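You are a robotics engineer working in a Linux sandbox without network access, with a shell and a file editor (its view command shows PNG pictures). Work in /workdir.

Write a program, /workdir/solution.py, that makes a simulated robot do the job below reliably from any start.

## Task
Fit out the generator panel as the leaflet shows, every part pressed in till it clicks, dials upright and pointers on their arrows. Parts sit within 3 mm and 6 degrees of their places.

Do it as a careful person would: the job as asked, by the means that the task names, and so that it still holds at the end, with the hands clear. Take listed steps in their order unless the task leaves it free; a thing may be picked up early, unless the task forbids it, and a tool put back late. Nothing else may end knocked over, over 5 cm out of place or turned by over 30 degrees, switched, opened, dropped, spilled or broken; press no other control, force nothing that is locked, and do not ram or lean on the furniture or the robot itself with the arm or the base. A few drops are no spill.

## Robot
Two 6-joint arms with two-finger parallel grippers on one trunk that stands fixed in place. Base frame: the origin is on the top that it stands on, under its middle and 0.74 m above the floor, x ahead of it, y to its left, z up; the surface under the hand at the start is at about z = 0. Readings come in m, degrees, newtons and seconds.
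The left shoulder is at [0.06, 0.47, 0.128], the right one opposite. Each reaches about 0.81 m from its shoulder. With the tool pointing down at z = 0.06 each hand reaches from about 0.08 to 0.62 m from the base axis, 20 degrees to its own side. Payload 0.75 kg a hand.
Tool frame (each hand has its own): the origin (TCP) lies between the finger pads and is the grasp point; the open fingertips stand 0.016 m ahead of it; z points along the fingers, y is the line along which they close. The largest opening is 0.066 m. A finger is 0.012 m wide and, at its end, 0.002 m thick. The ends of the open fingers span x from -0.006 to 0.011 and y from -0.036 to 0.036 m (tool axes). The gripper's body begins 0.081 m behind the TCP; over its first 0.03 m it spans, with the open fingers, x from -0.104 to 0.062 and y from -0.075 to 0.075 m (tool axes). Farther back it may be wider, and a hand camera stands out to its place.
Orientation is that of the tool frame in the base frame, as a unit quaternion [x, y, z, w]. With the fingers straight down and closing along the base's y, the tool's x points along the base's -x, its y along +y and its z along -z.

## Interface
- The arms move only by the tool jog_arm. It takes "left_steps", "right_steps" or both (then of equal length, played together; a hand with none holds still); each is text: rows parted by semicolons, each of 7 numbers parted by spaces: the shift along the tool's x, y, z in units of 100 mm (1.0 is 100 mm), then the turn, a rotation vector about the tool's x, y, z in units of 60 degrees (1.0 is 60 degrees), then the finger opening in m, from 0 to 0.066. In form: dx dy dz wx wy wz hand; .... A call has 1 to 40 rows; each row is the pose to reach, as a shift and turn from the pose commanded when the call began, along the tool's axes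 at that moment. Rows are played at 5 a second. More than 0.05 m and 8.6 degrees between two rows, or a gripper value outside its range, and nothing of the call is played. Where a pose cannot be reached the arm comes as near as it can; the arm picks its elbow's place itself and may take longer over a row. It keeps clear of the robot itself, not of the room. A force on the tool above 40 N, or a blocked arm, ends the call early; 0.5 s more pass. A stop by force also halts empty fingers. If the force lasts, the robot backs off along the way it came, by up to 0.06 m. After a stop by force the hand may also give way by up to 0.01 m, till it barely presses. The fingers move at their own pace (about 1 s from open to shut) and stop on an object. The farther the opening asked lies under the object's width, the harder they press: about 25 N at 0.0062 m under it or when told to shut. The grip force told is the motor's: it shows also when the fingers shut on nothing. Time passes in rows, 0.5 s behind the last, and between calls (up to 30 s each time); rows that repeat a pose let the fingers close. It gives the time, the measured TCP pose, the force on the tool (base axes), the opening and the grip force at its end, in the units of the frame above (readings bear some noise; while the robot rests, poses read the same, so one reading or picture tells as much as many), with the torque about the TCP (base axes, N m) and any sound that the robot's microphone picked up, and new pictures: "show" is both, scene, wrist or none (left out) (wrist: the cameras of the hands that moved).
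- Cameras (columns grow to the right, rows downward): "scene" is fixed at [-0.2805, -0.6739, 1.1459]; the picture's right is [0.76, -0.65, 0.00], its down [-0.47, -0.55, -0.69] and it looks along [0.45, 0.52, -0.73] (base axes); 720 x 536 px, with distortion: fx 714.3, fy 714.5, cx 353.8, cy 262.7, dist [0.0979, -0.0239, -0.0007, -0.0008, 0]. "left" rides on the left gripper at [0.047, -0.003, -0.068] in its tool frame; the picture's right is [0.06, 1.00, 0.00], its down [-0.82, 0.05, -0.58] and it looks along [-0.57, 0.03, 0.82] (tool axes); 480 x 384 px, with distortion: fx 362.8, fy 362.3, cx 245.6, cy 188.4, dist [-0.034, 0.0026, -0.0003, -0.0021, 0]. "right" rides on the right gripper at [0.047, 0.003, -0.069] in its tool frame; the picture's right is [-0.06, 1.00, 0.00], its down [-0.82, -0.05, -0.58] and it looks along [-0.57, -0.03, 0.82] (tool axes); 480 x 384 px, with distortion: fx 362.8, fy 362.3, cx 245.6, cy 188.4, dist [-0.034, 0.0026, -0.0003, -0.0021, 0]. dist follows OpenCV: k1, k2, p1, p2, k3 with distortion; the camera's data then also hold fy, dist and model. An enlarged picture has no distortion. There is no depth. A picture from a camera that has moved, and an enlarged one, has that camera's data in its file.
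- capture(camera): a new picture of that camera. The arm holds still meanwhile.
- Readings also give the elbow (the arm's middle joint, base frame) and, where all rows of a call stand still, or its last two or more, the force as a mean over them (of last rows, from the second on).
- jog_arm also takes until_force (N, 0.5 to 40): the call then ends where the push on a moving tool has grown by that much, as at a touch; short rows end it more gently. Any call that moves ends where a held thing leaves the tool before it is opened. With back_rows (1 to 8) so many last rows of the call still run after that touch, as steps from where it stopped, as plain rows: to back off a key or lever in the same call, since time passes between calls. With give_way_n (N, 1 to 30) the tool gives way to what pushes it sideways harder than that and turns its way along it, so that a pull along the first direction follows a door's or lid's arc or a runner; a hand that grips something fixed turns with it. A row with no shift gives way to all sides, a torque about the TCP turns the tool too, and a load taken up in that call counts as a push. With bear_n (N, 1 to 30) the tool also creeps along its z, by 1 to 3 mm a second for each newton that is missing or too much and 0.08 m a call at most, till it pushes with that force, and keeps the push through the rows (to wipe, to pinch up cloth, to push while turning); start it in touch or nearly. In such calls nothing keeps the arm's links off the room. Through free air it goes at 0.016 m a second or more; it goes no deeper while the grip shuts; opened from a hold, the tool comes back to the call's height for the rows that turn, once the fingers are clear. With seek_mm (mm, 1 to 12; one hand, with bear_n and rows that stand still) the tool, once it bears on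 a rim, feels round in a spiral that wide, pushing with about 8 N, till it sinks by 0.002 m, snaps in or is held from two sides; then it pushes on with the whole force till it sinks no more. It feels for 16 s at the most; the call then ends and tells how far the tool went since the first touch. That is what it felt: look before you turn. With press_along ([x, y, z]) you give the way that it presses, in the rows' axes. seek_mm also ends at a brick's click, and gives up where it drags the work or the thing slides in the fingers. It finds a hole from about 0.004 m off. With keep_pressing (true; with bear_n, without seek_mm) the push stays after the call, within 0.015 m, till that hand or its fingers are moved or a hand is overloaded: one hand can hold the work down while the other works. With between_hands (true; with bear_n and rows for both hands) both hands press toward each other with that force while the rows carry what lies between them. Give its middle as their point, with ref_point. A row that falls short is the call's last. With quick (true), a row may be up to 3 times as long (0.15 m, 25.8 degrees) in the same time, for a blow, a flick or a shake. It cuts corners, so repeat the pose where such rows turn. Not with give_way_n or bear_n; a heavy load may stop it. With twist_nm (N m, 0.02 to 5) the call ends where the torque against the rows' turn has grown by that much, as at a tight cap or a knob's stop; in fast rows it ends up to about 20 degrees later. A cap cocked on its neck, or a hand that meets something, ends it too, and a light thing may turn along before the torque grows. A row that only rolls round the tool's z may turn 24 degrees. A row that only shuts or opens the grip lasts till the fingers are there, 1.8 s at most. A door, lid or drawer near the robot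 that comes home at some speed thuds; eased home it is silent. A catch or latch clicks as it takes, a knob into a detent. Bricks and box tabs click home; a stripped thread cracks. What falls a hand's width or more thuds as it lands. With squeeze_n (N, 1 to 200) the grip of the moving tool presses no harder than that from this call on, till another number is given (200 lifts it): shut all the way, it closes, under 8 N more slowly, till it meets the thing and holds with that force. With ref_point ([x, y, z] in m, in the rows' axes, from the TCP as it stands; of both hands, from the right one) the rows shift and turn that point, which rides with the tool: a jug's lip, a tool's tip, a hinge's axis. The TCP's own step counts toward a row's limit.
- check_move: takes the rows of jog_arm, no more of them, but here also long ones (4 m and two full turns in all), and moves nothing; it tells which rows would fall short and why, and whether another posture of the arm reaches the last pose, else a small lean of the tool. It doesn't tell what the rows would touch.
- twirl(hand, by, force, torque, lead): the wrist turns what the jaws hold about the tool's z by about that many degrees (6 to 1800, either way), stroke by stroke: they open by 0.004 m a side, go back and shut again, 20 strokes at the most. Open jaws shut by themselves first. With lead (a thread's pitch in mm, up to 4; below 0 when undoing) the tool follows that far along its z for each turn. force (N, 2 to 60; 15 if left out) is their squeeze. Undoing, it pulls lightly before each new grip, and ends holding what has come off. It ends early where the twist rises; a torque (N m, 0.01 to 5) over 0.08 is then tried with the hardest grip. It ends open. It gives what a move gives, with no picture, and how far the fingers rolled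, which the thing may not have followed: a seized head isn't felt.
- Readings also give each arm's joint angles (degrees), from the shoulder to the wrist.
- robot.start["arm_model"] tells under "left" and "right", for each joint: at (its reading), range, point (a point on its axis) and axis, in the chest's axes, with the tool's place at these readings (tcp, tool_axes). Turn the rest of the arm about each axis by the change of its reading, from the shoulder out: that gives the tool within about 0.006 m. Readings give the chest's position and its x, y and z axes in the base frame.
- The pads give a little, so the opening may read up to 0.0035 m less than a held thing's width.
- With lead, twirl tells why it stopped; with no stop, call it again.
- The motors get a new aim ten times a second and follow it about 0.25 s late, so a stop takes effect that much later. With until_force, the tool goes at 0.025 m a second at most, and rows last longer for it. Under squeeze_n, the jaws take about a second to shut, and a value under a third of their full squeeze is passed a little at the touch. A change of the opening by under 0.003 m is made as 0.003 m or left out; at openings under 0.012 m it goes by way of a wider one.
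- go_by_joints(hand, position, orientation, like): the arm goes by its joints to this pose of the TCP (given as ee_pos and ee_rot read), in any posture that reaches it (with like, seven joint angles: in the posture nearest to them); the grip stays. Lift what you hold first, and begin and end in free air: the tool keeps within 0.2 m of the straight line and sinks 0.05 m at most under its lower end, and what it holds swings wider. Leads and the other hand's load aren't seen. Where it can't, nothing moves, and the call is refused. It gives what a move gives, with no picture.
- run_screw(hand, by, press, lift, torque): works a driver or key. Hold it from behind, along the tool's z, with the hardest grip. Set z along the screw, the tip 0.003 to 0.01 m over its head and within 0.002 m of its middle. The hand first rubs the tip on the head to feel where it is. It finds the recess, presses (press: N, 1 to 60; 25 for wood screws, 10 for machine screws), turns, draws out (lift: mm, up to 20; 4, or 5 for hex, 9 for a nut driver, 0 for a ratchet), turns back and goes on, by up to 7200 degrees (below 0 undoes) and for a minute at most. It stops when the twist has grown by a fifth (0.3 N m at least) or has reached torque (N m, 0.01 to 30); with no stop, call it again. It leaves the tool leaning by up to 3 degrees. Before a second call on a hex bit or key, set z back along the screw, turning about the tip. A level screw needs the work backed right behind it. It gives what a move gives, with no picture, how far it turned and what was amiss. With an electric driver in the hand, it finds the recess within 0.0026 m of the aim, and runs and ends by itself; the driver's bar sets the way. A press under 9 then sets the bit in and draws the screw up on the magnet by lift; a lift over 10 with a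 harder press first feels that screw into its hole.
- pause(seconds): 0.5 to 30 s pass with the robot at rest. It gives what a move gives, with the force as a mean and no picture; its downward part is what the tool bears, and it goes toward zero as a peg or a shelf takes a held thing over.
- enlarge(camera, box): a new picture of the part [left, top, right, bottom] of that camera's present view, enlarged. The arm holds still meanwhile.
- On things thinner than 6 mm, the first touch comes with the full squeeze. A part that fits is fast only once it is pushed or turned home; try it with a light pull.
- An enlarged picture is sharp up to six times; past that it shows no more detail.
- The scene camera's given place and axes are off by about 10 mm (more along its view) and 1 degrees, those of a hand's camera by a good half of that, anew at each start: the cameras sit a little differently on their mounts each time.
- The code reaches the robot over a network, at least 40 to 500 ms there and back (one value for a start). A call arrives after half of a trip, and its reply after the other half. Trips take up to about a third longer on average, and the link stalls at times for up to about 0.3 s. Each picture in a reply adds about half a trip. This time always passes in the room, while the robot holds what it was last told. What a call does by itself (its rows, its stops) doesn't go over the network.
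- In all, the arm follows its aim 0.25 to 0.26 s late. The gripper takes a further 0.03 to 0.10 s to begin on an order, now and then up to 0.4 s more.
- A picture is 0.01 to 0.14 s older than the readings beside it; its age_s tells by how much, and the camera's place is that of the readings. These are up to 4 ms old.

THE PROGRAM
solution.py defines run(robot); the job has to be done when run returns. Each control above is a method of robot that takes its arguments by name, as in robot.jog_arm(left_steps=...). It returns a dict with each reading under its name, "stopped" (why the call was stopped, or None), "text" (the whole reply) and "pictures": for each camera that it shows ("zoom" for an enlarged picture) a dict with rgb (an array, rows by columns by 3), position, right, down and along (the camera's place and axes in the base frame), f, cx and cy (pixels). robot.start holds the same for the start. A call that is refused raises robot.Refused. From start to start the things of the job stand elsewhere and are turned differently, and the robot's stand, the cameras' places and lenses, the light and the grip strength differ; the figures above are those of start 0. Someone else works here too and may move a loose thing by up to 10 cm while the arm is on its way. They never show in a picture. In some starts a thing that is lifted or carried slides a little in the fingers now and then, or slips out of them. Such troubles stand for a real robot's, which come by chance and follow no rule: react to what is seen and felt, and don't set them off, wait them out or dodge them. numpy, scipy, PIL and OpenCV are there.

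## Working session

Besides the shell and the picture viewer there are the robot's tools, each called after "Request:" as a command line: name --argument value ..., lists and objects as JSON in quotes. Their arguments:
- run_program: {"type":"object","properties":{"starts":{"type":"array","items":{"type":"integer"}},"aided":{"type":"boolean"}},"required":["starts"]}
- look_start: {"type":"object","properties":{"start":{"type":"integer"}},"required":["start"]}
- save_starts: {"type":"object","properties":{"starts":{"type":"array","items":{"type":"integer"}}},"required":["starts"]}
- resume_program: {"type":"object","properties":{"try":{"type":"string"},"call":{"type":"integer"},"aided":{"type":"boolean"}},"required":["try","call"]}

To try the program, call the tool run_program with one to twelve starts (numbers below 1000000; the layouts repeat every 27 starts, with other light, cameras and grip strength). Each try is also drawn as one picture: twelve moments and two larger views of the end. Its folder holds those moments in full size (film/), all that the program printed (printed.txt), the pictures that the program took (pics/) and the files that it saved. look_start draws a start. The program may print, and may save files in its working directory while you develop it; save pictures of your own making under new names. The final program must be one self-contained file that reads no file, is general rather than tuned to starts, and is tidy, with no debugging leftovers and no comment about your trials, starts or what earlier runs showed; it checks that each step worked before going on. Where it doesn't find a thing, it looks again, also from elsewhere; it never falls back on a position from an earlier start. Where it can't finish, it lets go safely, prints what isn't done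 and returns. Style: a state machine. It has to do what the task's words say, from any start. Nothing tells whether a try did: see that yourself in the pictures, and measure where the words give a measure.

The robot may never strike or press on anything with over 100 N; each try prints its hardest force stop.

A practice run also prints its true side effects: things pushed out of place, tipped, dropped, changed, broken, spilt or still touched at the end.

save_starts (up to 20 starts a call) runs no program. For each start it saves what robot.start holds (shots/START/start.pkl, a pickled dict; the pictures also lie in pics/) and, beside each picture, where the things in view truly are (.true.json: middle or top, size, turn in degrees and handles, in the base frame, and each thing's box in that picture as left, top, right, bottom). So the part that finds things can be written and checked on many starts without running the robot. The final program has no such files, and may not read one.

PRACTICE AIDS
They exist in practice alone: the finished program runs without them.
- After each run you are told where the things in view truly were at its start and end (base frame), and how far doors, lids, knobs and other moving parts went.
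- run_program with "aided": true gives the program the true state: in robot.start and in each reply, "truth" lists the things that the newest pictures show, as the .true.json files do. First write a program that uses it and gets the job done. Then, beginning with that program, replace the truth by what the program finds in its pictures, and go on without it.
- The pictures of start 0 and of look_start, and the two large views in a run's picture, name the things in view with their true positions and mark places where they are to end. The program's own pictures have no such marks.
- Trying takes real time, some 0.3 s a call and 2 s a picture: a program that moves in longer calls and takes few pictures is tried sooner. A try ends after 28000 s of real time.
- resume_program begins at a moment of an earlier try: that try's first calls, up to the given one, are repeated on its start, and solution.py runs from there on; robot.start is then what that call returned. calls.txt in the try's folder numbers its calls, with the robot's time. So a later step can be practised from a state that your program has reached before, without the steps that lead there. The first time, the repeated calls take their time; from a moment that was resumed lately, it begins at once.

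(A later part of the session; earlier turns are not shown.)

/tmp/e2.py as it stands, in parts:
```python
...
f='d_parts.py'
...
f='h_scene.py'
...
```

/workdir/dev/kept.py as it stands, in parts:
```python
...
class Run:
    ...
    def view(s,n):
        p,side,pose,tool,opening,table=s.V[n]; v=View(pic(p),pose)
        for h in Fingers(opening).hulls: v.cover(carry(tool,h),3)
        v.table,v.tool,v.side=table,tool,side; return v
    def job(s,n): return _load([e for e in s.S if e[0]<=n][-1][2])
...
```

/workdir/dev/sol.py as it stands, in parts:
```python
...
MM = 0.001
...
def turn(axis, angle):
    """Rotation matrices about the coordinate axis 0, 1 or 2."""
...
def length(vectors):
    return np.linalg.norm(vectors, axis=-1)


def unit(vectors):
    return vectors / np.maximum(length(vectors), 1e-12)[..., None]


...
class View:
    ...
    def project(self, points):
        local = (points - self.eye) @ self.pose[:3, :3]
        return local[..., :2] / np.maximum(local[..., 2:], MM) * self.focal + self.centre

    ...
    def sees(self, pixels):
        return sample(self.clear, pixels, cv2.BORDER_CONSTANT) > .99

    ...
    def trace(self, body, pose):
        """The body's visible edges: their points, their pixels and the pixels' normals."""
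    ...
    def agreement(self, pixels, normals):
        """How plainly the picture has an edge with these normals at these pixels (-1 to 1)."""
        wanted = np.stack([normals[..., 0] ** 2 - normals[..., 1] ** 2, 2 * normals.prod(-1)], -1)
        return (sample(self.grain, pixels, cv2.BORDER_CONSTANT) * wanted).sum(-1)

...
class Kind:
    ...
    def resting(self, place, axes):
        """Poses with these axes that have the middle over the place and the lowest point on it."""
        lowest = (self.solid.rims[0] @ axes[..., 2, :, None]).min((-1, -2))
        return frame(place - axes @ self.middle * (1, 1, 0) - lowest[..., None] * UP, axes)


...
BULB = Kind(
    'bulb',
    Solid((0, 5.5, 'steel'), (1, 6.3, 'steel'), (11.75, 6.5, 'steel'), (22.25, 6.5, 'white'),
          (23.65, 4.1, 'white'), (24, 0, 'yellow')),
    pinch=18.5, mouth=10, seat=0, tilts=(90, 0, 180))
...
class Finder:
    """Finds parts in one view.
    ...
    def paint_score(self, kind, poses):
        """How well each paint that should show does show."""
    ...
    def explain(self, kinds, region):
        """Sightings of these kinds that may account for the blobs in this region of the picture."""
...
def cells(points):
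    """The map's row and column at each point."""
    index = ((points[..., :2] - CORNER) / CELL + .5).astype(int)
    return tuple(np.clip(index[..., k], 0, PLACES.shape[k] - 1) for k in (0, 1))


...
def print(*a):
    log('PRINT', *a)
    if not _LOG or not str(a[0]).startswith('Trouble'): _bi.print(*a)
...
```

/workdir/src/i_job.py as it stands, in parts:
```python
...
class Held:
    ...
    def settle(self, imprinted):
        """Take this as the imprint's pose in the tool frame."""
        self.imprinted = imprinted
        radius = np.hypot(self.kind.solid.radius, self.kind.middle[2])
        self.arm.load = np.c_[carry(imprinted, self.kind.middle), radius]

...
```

View /workdir/v/m.jpg

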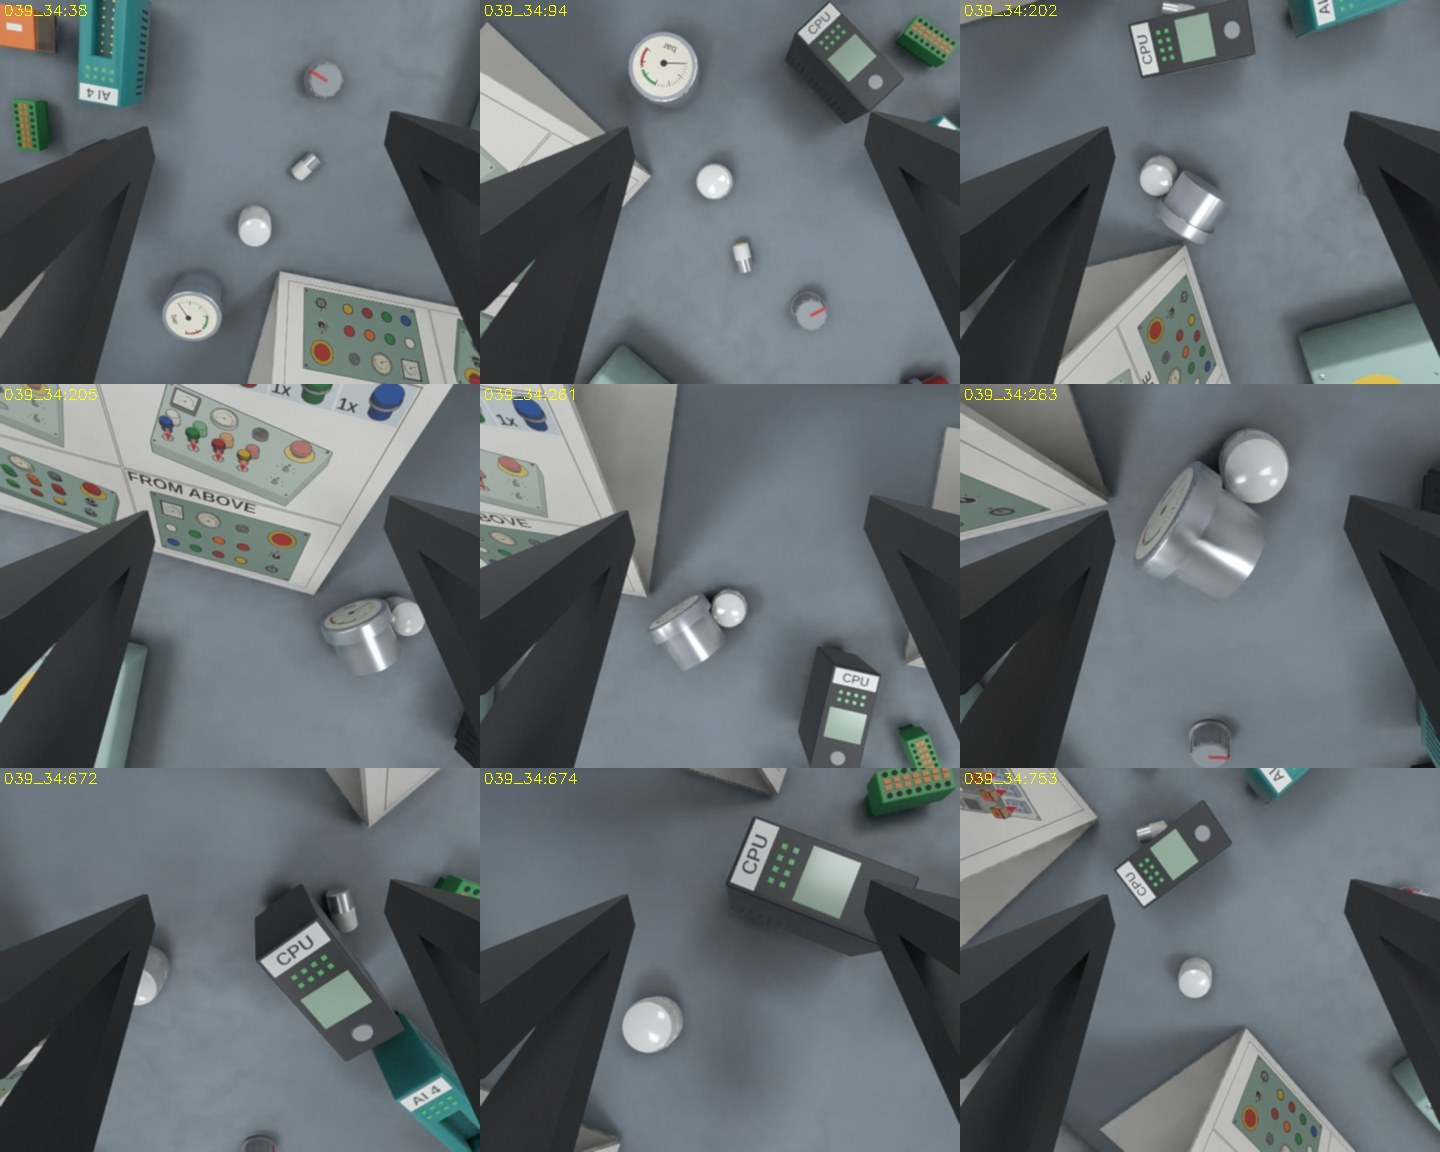

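View /workdir/runs/039_start34/film/11_2615s.png

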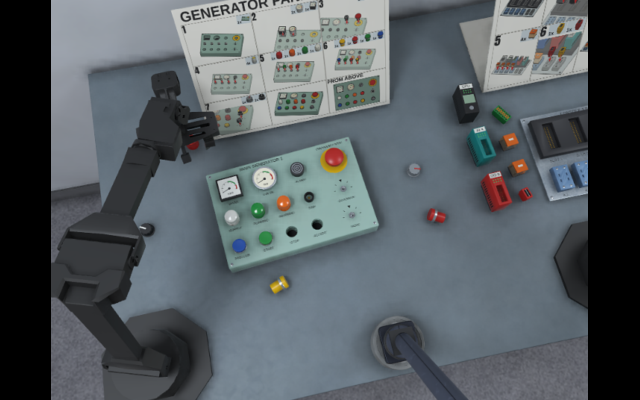

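```bash
cd /workdir/dev && cat kept.py && cat > t_x.py <<'EOF'
from kept import *
R=Run('/workdir/runs/039_start34'); ns=[]; p=np.array([.506,-.263,.006])
b0=R.job(100).bench
print('upper bound then (mm) round the bulb; rows x, cols y'); r,c=cells(p); print((b0.clutter.upper_bound[r-10:r+11:2,c-14:c+15]/MM).astype(int))
for n in sorted(R.V):
    if 174<n<1200:
        v=R.view(n); b=R.job(n).bench
        if not v.sees(v.project(p)) or length(v.eye-p)>.45: continue
        F=Finder(v,v.table,b.panel); out=[]
        for s in list(F.explain([BULB],v.clear))+[F.settle(BULB,BULB.resting(p*(1,1,0),turn(2,1.5)@turn(1,np.pi/2)))]:
            if length(s.middle-p)<.02:
                _,px,nm=v.trace(BULB.solid,s.pose)
                out.append('%.2f(p%.2f e%.2f)%s'%(s.score,F.paint_score(BULB,s.pose),v.agreement(px,nm).mean(),(s.middle[:2]/MM).round()))
        print(n,unit(v.eye-p).round(2),'%.2f'%length(v.eye-p),out[-1],sorted(out[:-1])[-1:])
EOF
python3 t_x.py
```

```text
# kept.py run n1 n2 ... -> v/m.jpg : views with the fitted models
import sys; sys.path[:0]=['/workdir/dev']
from sol import *; from sol import _states,_load; from io_ import *; from draw import *; from mont import mont
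from builtins import print
np.set_printoptions(suppress=True,precision=2,linewidth=200)
KINDS={k.name:k for k,_ in KIT}
def kept(run):
    f=open(run+'/keep.pkl','rb'); L=[]
    try:
        while 1: L.append(pickle.load(f))
    except EOFError: pass
    return L
class Run:
    def __init__(s,run):
        s.run=run; s.K=kept(run); V=[e for e in s.K if e[1]=='view']; P=sorted(glob.glob(run+'/pics/*_zoom.png'),key=lambda p:int(p.split('/')[-1].split('_')[0]))[-len(V):]
        s.V={e[0]:(p,e[2],*e[3]) for e,p in zip(V,P)}; s.S=list(_states(run))
    def view(s,n):
        p,side,pose,tool,opening,table=s.V[n]; v=View(pic(p),pose)
        for h in Fingers(opening).hulls: v.cover(carry(tool,h),3)
        v.table,v.tool,v.side=table,tool,side; return v
    def job(s,n): return _load([e for e in s.S if e[0]<=n][-1][2])
    def draw(s,n,k=1.5,marks=True):
        v=s.view(n); im=img(v,k)
        for e in s.K:
            if e[0]==n and e[1]!='view' and marks: dots(im,v,s.job(n).bench.panel if e[2]=='panel' else KINDS[e[2]].solid,e[3],k,(0,255,255) if e[2]=='panel' else (0,0,255))
        return im
if __name__=='__main__':
    R=Run(sys.argv[1]); ns=list(map(int,sys.argv[2:])); c=2 if len(ns)<5 else 3; w=720 if c==2 else 480
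    cv2.imwrite('/workdir/v/m.jpg',mont([R.draw(n,w/480) for n in ns],c,w,int(w*.8),ns),[cv2.IMWRITE_JPEG_QUALITY,90])
upper bound then (mm) round the bulb; rows x, cols y
[[ 0 79 79 79 79 79 79 79 79 79 79  0  0  0  0  0  0  0  0  0  0  0  0  0  0  0  0  0  0]
 [71 79 64 64 56 64 64 64 71 64 64  0  0  0  0  0  0  0  0  0  0  0  0  0  0  0  0  0  0]
 [24 32 32 24  8  0  0  0  0  8  8  0  0  0  0  0  0  0  0  0  0  0  0  0  0  0  0  0  0]
 [ 8  8 16  0  0  0  0  0  0  0  0  0  0  0  0  0  0  0  0  0  0  0  0  0  0  0  0  0  0]
 [ 0  8  0  0  0  0  0  0  0  0  0  0  0  0  0  0  0  0  0  0  0  0  0  0  0  0  0  0  0]
 [ 0  0  0  0  0  0  0  0  0  0  0  0  0  0  0  0  0  0  0  0  0  0  0  0  0  0  0  0  0]
 [ 0  0  0  0  0  0  0  0  0  0  0  0  0  0  0  0  0  0  0  0  0  0  0  0  0  0  0  0  0]
 [ 0  0  0  0  0  0  0  0  0  0  0  0  0  0  0  0  0  0  0  0  0  0  0  0  0  0  0  0  0]
 [ 0  0  0  0  0  0  0  0  0  0  0  0  0  0  0  0  0  0  0  0  0  0  0  0  0  0  0  0  0]
 [ 0  0  0  0  0  0  0  0  0  0  0  0  0  0  0  0  0  0  0  0  0  0  0  0  0  0  0  0  0]
 [ 0  0  0  0  0  0  0  0  0  0  0  0  0  0  0  0  0  0  0  0  0  0  0  0  0  0  0  0  0]]
202 [-0.14  0.01  0.99] 0.29 0.03(p0.11 e0.15)[ 506. -261.] []
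232 [-0.16 -0.31  0.94] 0.30 0.28(p0.88 e0.42)[ 506. -263.] ['0.27(p0.91 e0.41)[ 506. -263.]']
261 [0.19 0.22 0.96] 0.30 0.02(p0.09 e0.06)[ 505. -259.] []
263 [0.26 0.43 0.87] 0.19 0.01(p0.07 e0.05)[ 509. -264.] []
291 [-0.53  0.78  0.33] 0.27 0.04(p0.12 e0.11)[ 502. -251.] []
298 [-0.53  0.82  0.22] 0.25 0.06(p0.26 e0.14)[ 518. -277.] []
301 [-0.51  0.78  0.36] 0.26 -0.00(p0.02 e0.04)[ 505. -271.] []
672 [ 0.25 -0.25  0.94] 0.20 0.04(p0.10 e0.19)[ 504. -256.] []
674 [-0.09  0.14  0.99] 0.20 0.01(p0.08 e0.04)[ 510. -266.] []
677 [-0.18  0.55  0.82] 0.20 0.02(p0.07 e0.06)[ 508. -267.] []
679 [0.38 0.44 0.82] 0.20 0.02(p0.07 e0.07)[ 510. -257.] []
698 [0.32 0.13 0.94] 0.31 0.01(p0.08 e0.06)[ 502. -259.] []
729 [-0.07  0.46  0.88] 0.33 0.02(p0.08 e0.05)[ 508. -263.] []
751 [-0.71 -0.13  0.7 ] 0.41 0.03(p0.14 e0.17)[ 506. -263.] []
753 [-0.22 -0.04  0.98] 0.29 0.03(p0.12 e0.11)[ 508. -258.] ['0.16(p0.76 e0.25)[ 512. -281.]']
755 [-0.46 -0.16  0.88] 0.33 0.01(p0.18 e0.09)[ 499. -261.] []
758 [0.11 0.48 0.87] 0.33 0.02(p0.07 e0.07)[ 513. -263.] []
794 [0.07 0.24 0.97] 0.30 0.02(p0.09 e0.08)[ 500. -259.] []
796 [-0.37  0.01  0.93] 0.31 0.04(p0.12 e0.17)[ 510. -259.] []
824 [ 0.13 -0.17  0.98] 0.29 0.02(p0.12 e0.07)[ 501. -267.] ['0.08(p0.62 e0.20)[ 492. -274.]']
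832 [-0.31  0.3   0.9 ] 0.28 0.00(p0.02 e0.04)[ 502. -259.] []
870 [0.04 0.01 1.  ] 0.29 0.01(p0.10 e0.08)[ 500. -262.] []
878 [0.22 0.12 0.97] 0.30 0.02(p0.08 e0.07)[ 502. -258.] []
913 [-0.02 -0.11  0.99] 0.29 0.01(p0.13 e0.05)[ 504. -258.] ['0.08(p0.90 e0.15)[ 497. -277.]']
941 [0.02 0.24 0.97] 0.30 0.02(p0.09 e0.07)[ 500. -258.] []
1072 [0.21 0.26 0.94] 0.31 0.01(p0.08 e0.05)[ 501. -259.] []
1145 [-0.17  0.44  0.88] 0.33 0.03(p0.10 e0.09)[ 511. -269.] []
1147 [-0.74 -0.07  0.67] 0.43 0.05(p0.13 e0.29)[ 512. -270.] []
1172 [-0.04 -0.17  0.99] 0.29 0.04(p0.45 e0.07)[ 499. -263.] ['0.14(p0.89 e0.21)[ 498. -273.]']
1198 [0.21 0.08 0.97] 0.16 0.00(p0.03 e0.02)[ 504. -263.] []
```

```bash
cd /workdir; ls; ls runs | tail -12; wc -l src/*
```

```text
dev
pics
runs
shots
solution.py
src
src_027
src_031
src_033
src_034
src_036
src_037
start0
v
037_start5
037_start7
038_start38
039_start27
039_start28
039_start29
039_start30
039_start31
039_start32
039_start33
039_start34
039_start35
   161 src/a_geometry.py
   197 src/b_shapes.py
   234 src/c_view.py
   443 src/d_parts.py
   162 src/e_room.py
   252 src/f_arm.py
   212 src/g_plan.py
   229 src/h_scene.py
   517 src/i_job.py
  2407 total
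```

```bash
cd /workdir; cat src/h_scene.py
```

```text
from g_plan import *  # build: drop


# ------------------------------------------------------- knowing the work top

FIRST_LOOK = np.array([.3, .14, PANEL_TOP])  # the middle of the table's part that both arms reach


def levelled(view, pose):
    """The pose of a panel that stands flat on the table and shows as if it were at this one."""
    return frame(view.meet(view.project(pose[:3, 3]), PANEL_TOP), turn(2, bearing(pose[:3, 0])))


class Bench:
    """The two arms and all that their cameras have found. One arm is out, the other parked."""

    def __init__(self, robot):
        self.arms = {side: Arm(robot, side) for side in SHOULDER}
        self.arm, self.dice = self.arms['right'], np.random.default_rng(0)
        self.panel, self.clutter = Panel(), Clutter()
        self.loose, self.sightings, self.on_table = [kind for kind, _ in KIT], [], []
        self.upset = {}  # the odds that the part in work has fallen, by its kind

    @property
    def clicks(self):
        return sum(arm.clicks for arm in self.arms.values())

    def parts(self):
        """Where the loose parts most likely are."""
        return share_out(self.sightings, self.loose)

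    def forget(self, part):
        self.sightings = [other for other in self.sightings if not other.overlaps(part)]

    def room(self, without=None):
        """All that stands in the arms' way, but for one part."""
        heights = self.clutter.heights()
        if self.panel.pose is not None:
            for points in [carry(self.panel.pose, self.panel.corners)] + self.panel.bodies():
                stamp(heights, points)
        parts = self.parts()
        strays = [stray for stray in self.sightings
                  if not any(stray.overlaps(part, 15 * MM) for part in parts)]
        for part in parts + strays:
            if not (without and part.overlaps(without)):
                stamp(heights, part.outline)
        return Room(heights)

    def free_spots(self, room, kind):
        """Places with room for the part, between things that are known to stand on the table."""
        known = [shoulder[:2] for shoulder in SHOULDER.values()] + self.on_table
        hull = cv2.convexHull(np.float32(known))
        spots = PLACES[::12, ::12].reshape(-1, 3).astype(float)
        spots = spots[room.gap(spots) > kind.solid.radius + 22 * MM]
        return spots[[cv2.pointPolygonTest(hull, spot[:2].tolist(), True) > .02 for spot in spots]]

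    def go(self, room, joints):
        self.arm.follow(route(room, self.arm, joints)[1:])

    def park(self, room):
        home = frame(SHOULDER[self.arm.side] + (.2, 0, .11), tool_axes(0.))
        self.go(room, joints_for(self.arm.side, home))

    def use(self, room, side):
        """Make this arm the one that is out."""
        if side != self.arm.side:
            self.park(room)
            self.arm = self.arms[side]

    def views(self, room, targets, distances, leans, sides=SHOULDER):
        """Pictures of the targets, each from another direction than those before."""
        options = [(side, joints, camera) for side in sides for distance in distances
                   for joints, camera in zip(*self.arms[side].viewpoints(
                       room, targets, distance, leans, self.dice.random()))]
        if not options:
            return
        sides, joints, cameras = map(np.array, zip(*options))
        toward = unit(cameras[:, :3, 3] - np.mean(targets, 0))
        sight = room.gap(np.mean(targets, 0) + np.c_[[.035, .05, .07, .1]] * toward[:, None]).min(1)
        costs = np.abs(np.arccos(toward[:, 2]) / DEG - 20) / 6 + 8 * np.exp(-sight / (12 * MM))
        while True:
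            efforts = np.where(sides == self.arm.side, self.arm.effort(joints), 8)
            best = np.argmin(costs + efforts)
            self.use(room, str(sides[best]))
            if not len(self.arm.load):
                self.arm.grip = WIDE_OPEN
            self.go(room, joints[best])
            costs = costs + 20 * np.exp(-length(toward - toward[best]) / .3)
            yield self.arm.look()

    def find_panel(self):
        """Look over the middle of the table till the panel is found."""
        room, targets = self.room(), FIRST_LOOK + lattice(np.full(2, .05), .05).reshape(-1, 3)
        for view in itertools.islice(self.views(room, targets, (.4,), (15, 25, 35), ['left']), 5):
            pose = match_panel(view, self.panel, frame(FIRST_LOOK), .22, np.arange(0, 360, 5) * DEG)
            leeway = doubt((20, 20, 15), (3, 3, 5))
            pose, _, share = view.fit(self.panel, pose, leeway, WIDE_SEARCH[1:])
            log('overview', share, pose[:3, 3] / MM)  # dev
            if share > .6:
                self.panel.pose = levelled(view, pose)
                return
        raise Trouble('the panel was not found')

    def relocate_panel(self):
        """Look whether the panel has been moved, and if so where to."""
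        panel, targets = self.panel, [self.panel.pose[:3, 3]]
        views = self.views(self.room(), targets, (.26, .32), (0, 15, 30), [self.arm.side])
        for view in itertools.islice(views, 4):
            self.arm.hide_load(view)
            pose = match_panel(view, panel, panel.pose, .13, np.arange(-45, 46, 3) * DEG)
            pose, _, share = view.fit(panel, pose, doubt((15, 15, 3), (1, 1, 3)), WIDE_SEARCH)
            log('relocate', 'share %.2f' % share, change_to(pose, panel.pose) / doubt(1, 1))  # dev
            if share > .6:
                pose = levelled(view, pose)
                moves = carry(pose, panel.corners) - carry(panel.pose, panel.corners)
                if length(moves).max() > 3 * MM:
                    panel.pose = pose
                return
        raise Trouble('the panel was not found again')

    def calibrate(self, side, records):
        """Learn the arm's errors, and the table's colour, from views of the panel."""
        room, arm, used, colours = self.room(), self.arms[side], [], []
        self.use(room, side)
        targets = carry(self.panel.pose, lattice(np.array([.07, .03]), .035).reshape(-1, 3)[::2])
        around = PLACES[::4, ::4].reshape(-1, 3)
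        around = around[self.panel.covers(around, .09) & ~self.panel.covers(around, .04)]
        for _ in range(10):
            joints, cameras = map(np.concatenate, zip(*(
                arm.viewpoints(room, targets, distance, (-15, 0, 15, 30))
                for distance in ((.2, .24, .29) if used else (.27, .32)))))
            novelty = np.min([length((joints - other) * (2, 1.5, 1, 1.5, 1, .5))
                              for other in used] or [0], 0)
            steepness = -cameras[:, 2, 2] * (3 if used else 15)
            used.append(joints[np.argmax(3 * novelty + steepness - arm.effort(joints) / 2)])
            self.go(room, used[-1])
            view = arm.look()
            pose = match_panel(view, self.panel, self.panel.pose, .07, np.arange(-6, 7, 2) * DEG)
            pose, information, share = view.fit(self.panel, pose, doubt(15, 3), WIDE_SEARCH)
            log('calibrate', side, 'share %.2f' % share, change_to(pose, self.panel.pose) / doubt(1, 1))  # dev
            if share > .6:
                spread = inverse(information) + np.diag(doubt(.3, .15) ** 2)
                weight = np.linalg.cholesky(inverse(spread)).T
                records.append((side, arm.read, inverse(view.pose) @ pose, weight))
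                self.panel.pose = calibrate(self.arms, records, self.panel.pose)
                pixels = view.project(around)
                colours.append(sample(view.rgb, pixels[view.sees(pixels)]))
            if len(colours) == 6:
                arm.table = np.median(np.vstack(colours), 0)
                return
        raise Trouble(f'the {side} hand did not get enough clear views of the panel')

    def is_credible(self, part):
        """On the panel a sighting has to be sure, and clear of what is known to stand there."""
        place = carry(inverse(self.panel.pose), part.middle)[0]
        belongs = any(kind is part.kind and length(place[:2] / MM - at) < 10 for kind, at in KIT)
        known = self.panel.fitted if belongs else self.panel.standing
        return (all(length(place[:2] - pose[:2, 3]) > 10 * MM for _, pose in known)
                and (place[2] < 0 or part.score > SURE))

    def study(self, view, expected=()):
        """Take in the parts and the bare table that the view shows."""
        finder = Finder(view, self.arm.table, self.panel, self.upset)
        found = finder.find(dict.fromkeys(self.loose), [*self.sightings, *expected])
        found = [part for part in found if self.is_credible(part)]
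        for old in self.sightings:
            again = max((new.score for new in found if new.kind is old.kind and new.overlaps(old)),
                        default=0)
            old.score *= 0 if again > .75 * old.score else 1 if again else finder.doubt_of(old)
        self.sightings = best_of(found + [old for old in self.sightings if old.score > LIKELY])
        bare = finder.bare * (1 - view.hull(self.panel.box()))
        margin = disc(2 * int(9 * MM * view.focal / view.eye[2]) + 1)
        for part in set(found) & set(self.parts()):
            bare |= cv2.dilate(view.hull(part.outline), margin)
        self.clutter.carve(view, bare, finder.likeness[..., PAINT_NUMBER['white']] > 100)
        self.clutter.upper_bound[self.panel.covers(PLACES, 22 * MM)] = 0
        log('study', self.arm.side, [(p.kind.name, round(float(p.score), 2), round(float(p.pose[2, 2]), 1)) for p in found if p in self.parts()])  # dev
        return found, bare

    def table_spots(self):
        """Places all over the table, as far as the arms reach."""
        spots = PLACES[56:330:12, 160:540:12].reshape(-1, 3).astype(float)
        near = np.min([length((spots - at)[:, :2]) for at in SHOULDER.values()], 0) < .67
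        return spots[near & (mounts()[cells(spots)] == 0) & ~self.panel.covers(spots, 10 * MM)]

    def sweeps(self, centre):
        """Sweeps of ever wider circles round the place, on the table and on the panel."""
        top = carry(self.panel.pose, lattice(PANEL_HALF - 15 * MM, .03).reshape(-1, 3))
        spots = np.vstack([self.table_spots(), top])
        away = np.zeros(len(spots)) if centre is None else length((spots - centre)[:, :2])
        for inner, outer in ((0, .13), (.13, .28), (.28, np.inf)):
            ring = spots[(away >= inner) & (away < outer)]
            if len(ring):
                yield from self.sweep(ring, 1)

    def sweep(self, spots, least):
        """Study view after view till fewer than `least` of the spots remain to be had in one.

        A spot is done once it has shown as bare, or has been in view from two directions.
        """
        room, options, spots = self.room(), [], spots.astype(np.float32)
        jitter = *self.dice.uniform(-.03, .03, 2), 0
        targets = PLACES[70:340:28, 170:540:28].reshape(-1, 3) + jitter
        targets = targets[length(targets[:, None] - spots).min(1) < .1]
        for side, arm in self.arms.items():
            viewpoints = arm.viewpoints(room, targets, .3, (-15, 0, 18, 35), self.dice.random())
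            options += [(side, joints, camera, arm.would_see(camera, spots))
                        for joints, camera in zip(*viewpoints)]
        if not options:
            return
        sides, joints, cameras, covered = map(np.array, zip(*options))
        needs = np.ones(len(spots))
        while True:
            gains = covered @ needs
            efforts = np.where(sides == self.arm.side, self.arm.effort(joints), 10)
            best = np.argmax(gains * (gains >= least) / (efforts + 4))
            if gains[best] < least:
                return
            self.use(room, str(sides[best]))
            self.arm.grip = WIDE_OPEN
            self.go(room, joints[best])
            view = self.arm.look()
            bare = self.study(view)[1]
            done = covered[best].copy()
            in_doubt = sample(bare, view.project(spots[done])) == 0
            needs[done] = np.maximum(needs[done] - .5, 0) * in_doubt
            covered[np.ix_(length(cameras[:, :3, 3] - view.eye) < .12, done)] = False
            covered[best] = False
            yield
```

```bash
cd /workdir; sed -n 1,270p src/i_job.py
```

```text
from h_scene import *  # build: drop


# ------------------------------------------------------------------- the job

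MOST_TROUBLES, MOST_STATES, MOST_PUSHES = 14, 150, 4  # for one part
HOVER = 36 * MM  # how far the hand first stays off its goal
HOVER_SHARES = np.c_[[1, 1.3, 1.6, 2, .7]]  # of that distance, in the order in which they are tried
DIP = 7 * MM  # how far a part is let into its socket to see that it enters
PRESS_FORCES = np.array([12, 18])  # N
STRAIGHT = .65  # the share of its edges that a part shows in place when it is in its socket
# For each try at entering a socket: the aim's offset along x and y, and how wide to stir, in mm.
ENTRIES = np.array([(0, 0, 2.5), (0, 0, 3.5), (1, 0, 4), (-.5, .9, 4), (-.5, -.9, 5)]) * MM


class Step:
    """One part to fit, and what has been tried for it."""

    def __init__(self, kind, place):
        self.kind, self.seat = kind, frame((*np.multiply(place, MM), kind.seat))
        self.troubles, self.states, self.pushes, self.turns = 0, 0, 0, 0
        self.last_place, self.search = None, None

    def __str__(self):
        x, y = self.seat[:2, 3] / MM
        return f'the {self.kind.name} at ({x:.0f}, {y:.0f}) mm on the panel'


class Held:
    """A part in the fingers, and how it sits there."""

    def __init__(self, arm, kind, pose):
        """Measure the part that stood at this pose till the fingers just now shut on it."""
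        self.arm, self.kind, self.spin = arm, kind, 0.
        view, tool = arm.look(), arm.tool
        middle, closing, axis = carry(pose, kind.middle)[0], tool[:3, 1], pose[:3, 2]
        along = closing * (closing @ axis)
        axes = aligned(pose[:3, :3], 2, unit(max(along, axis - along, key=length)))
        middle = middle + closing * (closing @ (tool[:3, 3] - middle))
        pose = frame(middle - axes @ kind.middle, axes)
        shift = view.best_shift(kind.solid, pose[None], (4, 10))[2]
        start = view.shifted(pose, carry(tool, PINCH)[0], shift)
        seen, _, share = view.fit(kind.solid, start, doubt((1.5, 1, 1), (.5, .5, 1)), (3, 3, 2, 2),
                                  tool[:3, :3], prior=pose)
        log('grip', 'share %.2f' % share, change_to(inverse(tool) @ seen, inverse(tool) @ pose) / doubt(1, 1), 'opening %.1f' % (arm.opening / MM))  # dev
        pose = seen if share > .35 else pose
        keep('grip', view, kind, pose)  # dev
        self.imprint = Imprint(view, kind.solid, pose)
        self.settle(inverse(tool) @ pose)

    def settle(self, imprinted):
        """Take this as the imprint's pose in the tool frame."""
        self.imprinted = imprinted
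        radius = np.hypot(self.kind.solid.radius, self.kind.middle[2])
        self.arm.load = np.c_[carry(imprinted, self.kind.middle), radius]

    @property
    def hold(self):
        """The part's pose in the tool frame."""
        return self.imprinted @ frame(axes=turn(2, self.spin))

    @property
    def pose(self):
        return self.arm.tool @ self.hold

    def is_gripped(self):
        return self.arm.opening > self.arm.grip + 2.5 * MM

    def follow(self, view):
        """Take in any slide. Tells whether it is still known how the part sits."""
        if not self.is_gripped():
            raise Trouble(f'the {self.kind.name} is no longer in the fingers')
        if len(self.imprint.marks[0]) < 24:
            return True
        imprinted, closeness = self.imprint.follow(view, self.arm.tool, self.imprinted, PINCH)
        log('hold', len(self.imprint.marks[0]), 'share %.2f' % closeness, change_to(imprinted, self.imprinted) / doubt(1, 1), 'opening %.1f' % (self.arm.opening / MM))  # dev
        keep('hold', view, self.kind, self.arm.tool @ imprinted)  # dev
        if closeness > .3:
            self.settle(imprinted)
        return closeness > .3

    def read_face(self, view):
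        """Take in which way the dial or the pointer points."""
        top = self.pose @ frame(2 * self.kind.middle)
        angle, likeness = self.kind.face.read(view, top, 1.5 * MM, ((180, 6), (4, .5)))
        log('face %.2f' % likeness, 'turned %.1f' % (angle / DEG))  # dev
        if likeness > .45:
            self.spin += self.kind.squared(angle)
        return likeness > .45


class Job:
    """The state machine. Each state is a method that returns the next state, or None at the end."""

    def __init__(self, robot):
        self.bench = Bench(robot)
        self.faults = Trouble, robot.Refused, ValueError  # the last where a search has no options
        self.steps, self.undone, self.prepared = [Step(*entry) for entry in KIT], [], False
        self.part = None  # the sighting of the part in work, while it is at rest
        self.leg = None  # how it is grasped and where it goes
        self.held = None  # how it sits in the fingers
        self.seen = None  # the panel's pose as the hand over the socket last saw it
        self.clicks = 0  # how many clicks had been heard when this step began

    @property
    def step(self):
        return self.steps[0]

    @property
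    def arm(self):
        return self.bench.arm

    def run(self, state):
        """Go from state to state; any trouble leads to `recover`, too much of it to `give_up`."""
        while state:
            checkpoint(self, state)  # dev
            try:
                state = state()
            except self.faults as trouble:
                print(f'Trouble: {trouble}')
                if not self.steps:
                    break
                self.step.troubles += 1
                state = self.recover
            if state and self.steps:
                self.step.states += 1
                if self.step.troubles > MOST_TROUBLES or self.step.states > MOST_STATES:
                    state = self.give_up
        for step in self.undone + self.steps:
            print(f'Not done: {step}')

    # States

    def prepare(self):
        """Find the panel, learn the arms' errors on it, and survey the table."""
        bench, records = self.bench, []
        bench.find_panel()
        for side in SHOULDER:
            bench.calibrate(side, records)
        for _ in bench.sweep(bench.table_spots(), 2.5):
            pass
        bench.on_table = [part.middle[:2] for part in bench.parts() if part.score > SURE]
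        self.prepared = True
        return self.choose

    def choose(self):
        """Settle on the part for the leaflet's next step."""
        if not self.steps:
            return self.finish
        self.part = self.candidate(self.step.last_place)
        return self.examine if self.part else self.search

    def search(self):
        """Look for the part, first where it was last and then farther off."""
        step = self.step
        if step.search is None:
            step.search = self.bench.sweeps(step.last_place)
        for _ in step.search:
            if self.candidate(step.last_place):
                return self.choose
        step.search = None
        self.bench.upset[step.kind] = self.bench.upset.get(step.kind, LOW_ODDS) + MORE_ODDS
        step.troubles += 3
        raise Trouble(f'the {step.kind.name} was not found')

    def examine(self):
        """Look at the part from close by, till two views agree on what it is and how it lies."""
        bench, step, earlier = self.bench, self.step, self.part
        views = bench.views(bench.room(), [earlier.middle], (.16, .2), (-5, 10, 25, 40))
        for view in itertools.islice(views, 4):
            bench.forget(earlier)
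            found = bench.study(view, [earlier])[0]
            part = self.candidate(earlier.middle)
            if part not in found:
                continue
            if part.agrees_with(earlier) and part.score + min(earlier.score, SURE) > 1.8 * SURE:
                self.part, step.last_place, step.search = part, part.middle, None
                return self.verify if self.is_in_socket(part) else self.pick
            if length(part.middle - earlier.middle) > 40 * MM:
                break
            earlier = part
        bench.forget(earlier)
        if self.part.score > SURE:
            step.last_place = self.part.middle
        return self.choose

    def pick(self):
        """Grasp the part in the way that leads to its socket soonest, and lift it."""
        bench, part, kind = self.bench, self.part, self.step.kind
        room, whole = bench.room(without=part), bench.room()
        leg = self.leg = self.planner(room).first_leg(part.pose)
        log('leg', kind.name, (part.middle / MM).round(), round(part.pose[2, 2], 2), leg.side, 'lean %.0f' % (np.arctan2(leg.grasp[2, 0], -leg.grasp[2, 2]) / DEG), 'roll %.0f' % (np.arcsin(leg.grasp[2, 1]) / DEG), 'w %.0f+%.0f' % (leg.width / MM, leg.spare / MM), 'gap %.1f' % (room.clearance(leg.side, joints_for(leg.side, leg.grasp), min(.066, leg.width + leg.spare)) / MM), leg.landing.spot, leg.landing.axis)  # dev
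        bench.use(whole, leg.side)
        arm, closing = self.arm, leg.grasp[:3, 1]
        arm.grip = min(leg.width + leg.spare, WIDE_OPEN)
        back, camera_is_low = unit(UP - closing[2] * closing), leg.grasp[2, 0] < -.3
        ways = [unit(back - leg.grasp[:3, 2]), .7 * back] if camera_is_low else HOVER_SHARES * back
        self.hover(room, leg.grasp, ways, whole)
        pose = self.confirm(arm.look(), part, camera_is_low)
        grasp = pose @ inverse(part.pose) @ leg.grasp
        arm.home_in(grasp, back, (24, 13, 5, 0))
        bench.upset[kind] = LOW_ODDS + MORE_ODDS
        miss = arm.make_up(grasp, 1.3 * MM)
        log('at grasp', change_to(grasp, arm.tool) / doubt(1, 1))  # dev
        if miss @ back < -5.5 * MM:
            raise Trouble(f'the fingers did not get round the {kind.name}')
        arm.set_grip(leg.width - 8 * MM)
        if not -5 * MM < arm.opening - leg.width < 5 * MM:
            raise Trouble(f'the fingers shut to {arm.opening / MM:.0f} mm on the {kind.name}')
        bench.forget(part)
        self.held = Held(arm, kind, pose)
        if self.is_in_socket(part) and leg.landing.spot is None:
            self.align(afresh=True)
            return self.press
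        arm.lift(HOVER + 10 * MM)
        self.held.follow(arm.look())
        return self.insert if leg.landing.spot is None else self.set_down

    def set_down(self):
        """Put the held part on the table, to be taken again in a better way."""
        bench, arm, held = self.bench, self.arm, self.held
        room = bench.room()
        self.hover(room, self.landing_pose(room))
        held.follow(arm.look())
        arm.home_in(self.landing_pose(room), UP, (20, 12))
        known = held.follow(arm.look())
        goal = self.landing_pose(room)
        for gap in (5, -1):
            arm.glide(raised(goal, gap * MM), correction=.8)
        log('at landing', change_to(goal, arm.tool) / doubt(1, 1), 'tilt %.1f' % (np.arccos(held.pose[2, 2]) / DEG))  # dev
        settles = held.pose[:3, 2] @ self.leg.landing.axis > np.cos(6 * DEG)
        axes = aligned(held.pose[:3, :3], 2, self.leg.landing.axis)
        place = carry(held.pose, held.kind.middle)[0] * (1, 1, 0)
        self.part = Sighting(held.kind, held.kind.resting(place, axes), SURE + .1)
        bench.sightings.append(self.part)
        self.step.last_place = self.part.middle
        self.let_go(FINGER_ROOM)
        return self.pick if known and settles and not self.step.troubles else self.examine

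    def insert(self):
        """Line the held part up with its socket by sight, and let it in gently."""
        bench, arm, step, kind = self.bench, self.arm, self.step, self.step.kind
        for looked_round in (False, True):
            room, self.seen = bench.room(), bench.panel.pose
            self.hover(room, self.socket_pose(kind.mouth))
            if self.align(afresh=True) or looked_round:
                break
            bench.relocate_panel()
        step.pushes = 0
        for *offset, radius in ENTRIES:
            arm.home_in(self.socket_pose(kind.mouth), UP, (20, 14))
            self.align()
            joints, margin = arm.solve(raised(self.socket_pose(kind.seat), 6 * MM))
            if margin < 0 or room.clearance(arm.side, joints, arm.opening) < -2 * MM:
                raise Trouble(f'the {kind.name} sits too far askew in the fingers')
            if self.enter(frame((*offset, 0)), radius):
                return self.press
            arm.lift(14 * MM)
        raise Trouble(f'the {kind.name} did not enter its socket')

    def press(self):
        """Lower the part in its socket and press it home.

        A round dial or knob would roll between the fingers, so it is only turned the right way.
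        """
        arm, held, kind = self.arm, self.held, self.step.kind
        rolls = kind.face and not kind.solid.square
        askew = bearing(held.pose[:3, 0] @ self.seen[:3, :3]) if rolls else 0
        log('askew %.1f' % (askew / DEG))  # dev
        goal = held.pose @ frame(axes=turn(2, -askew)) @ inverse(held.hold)
```

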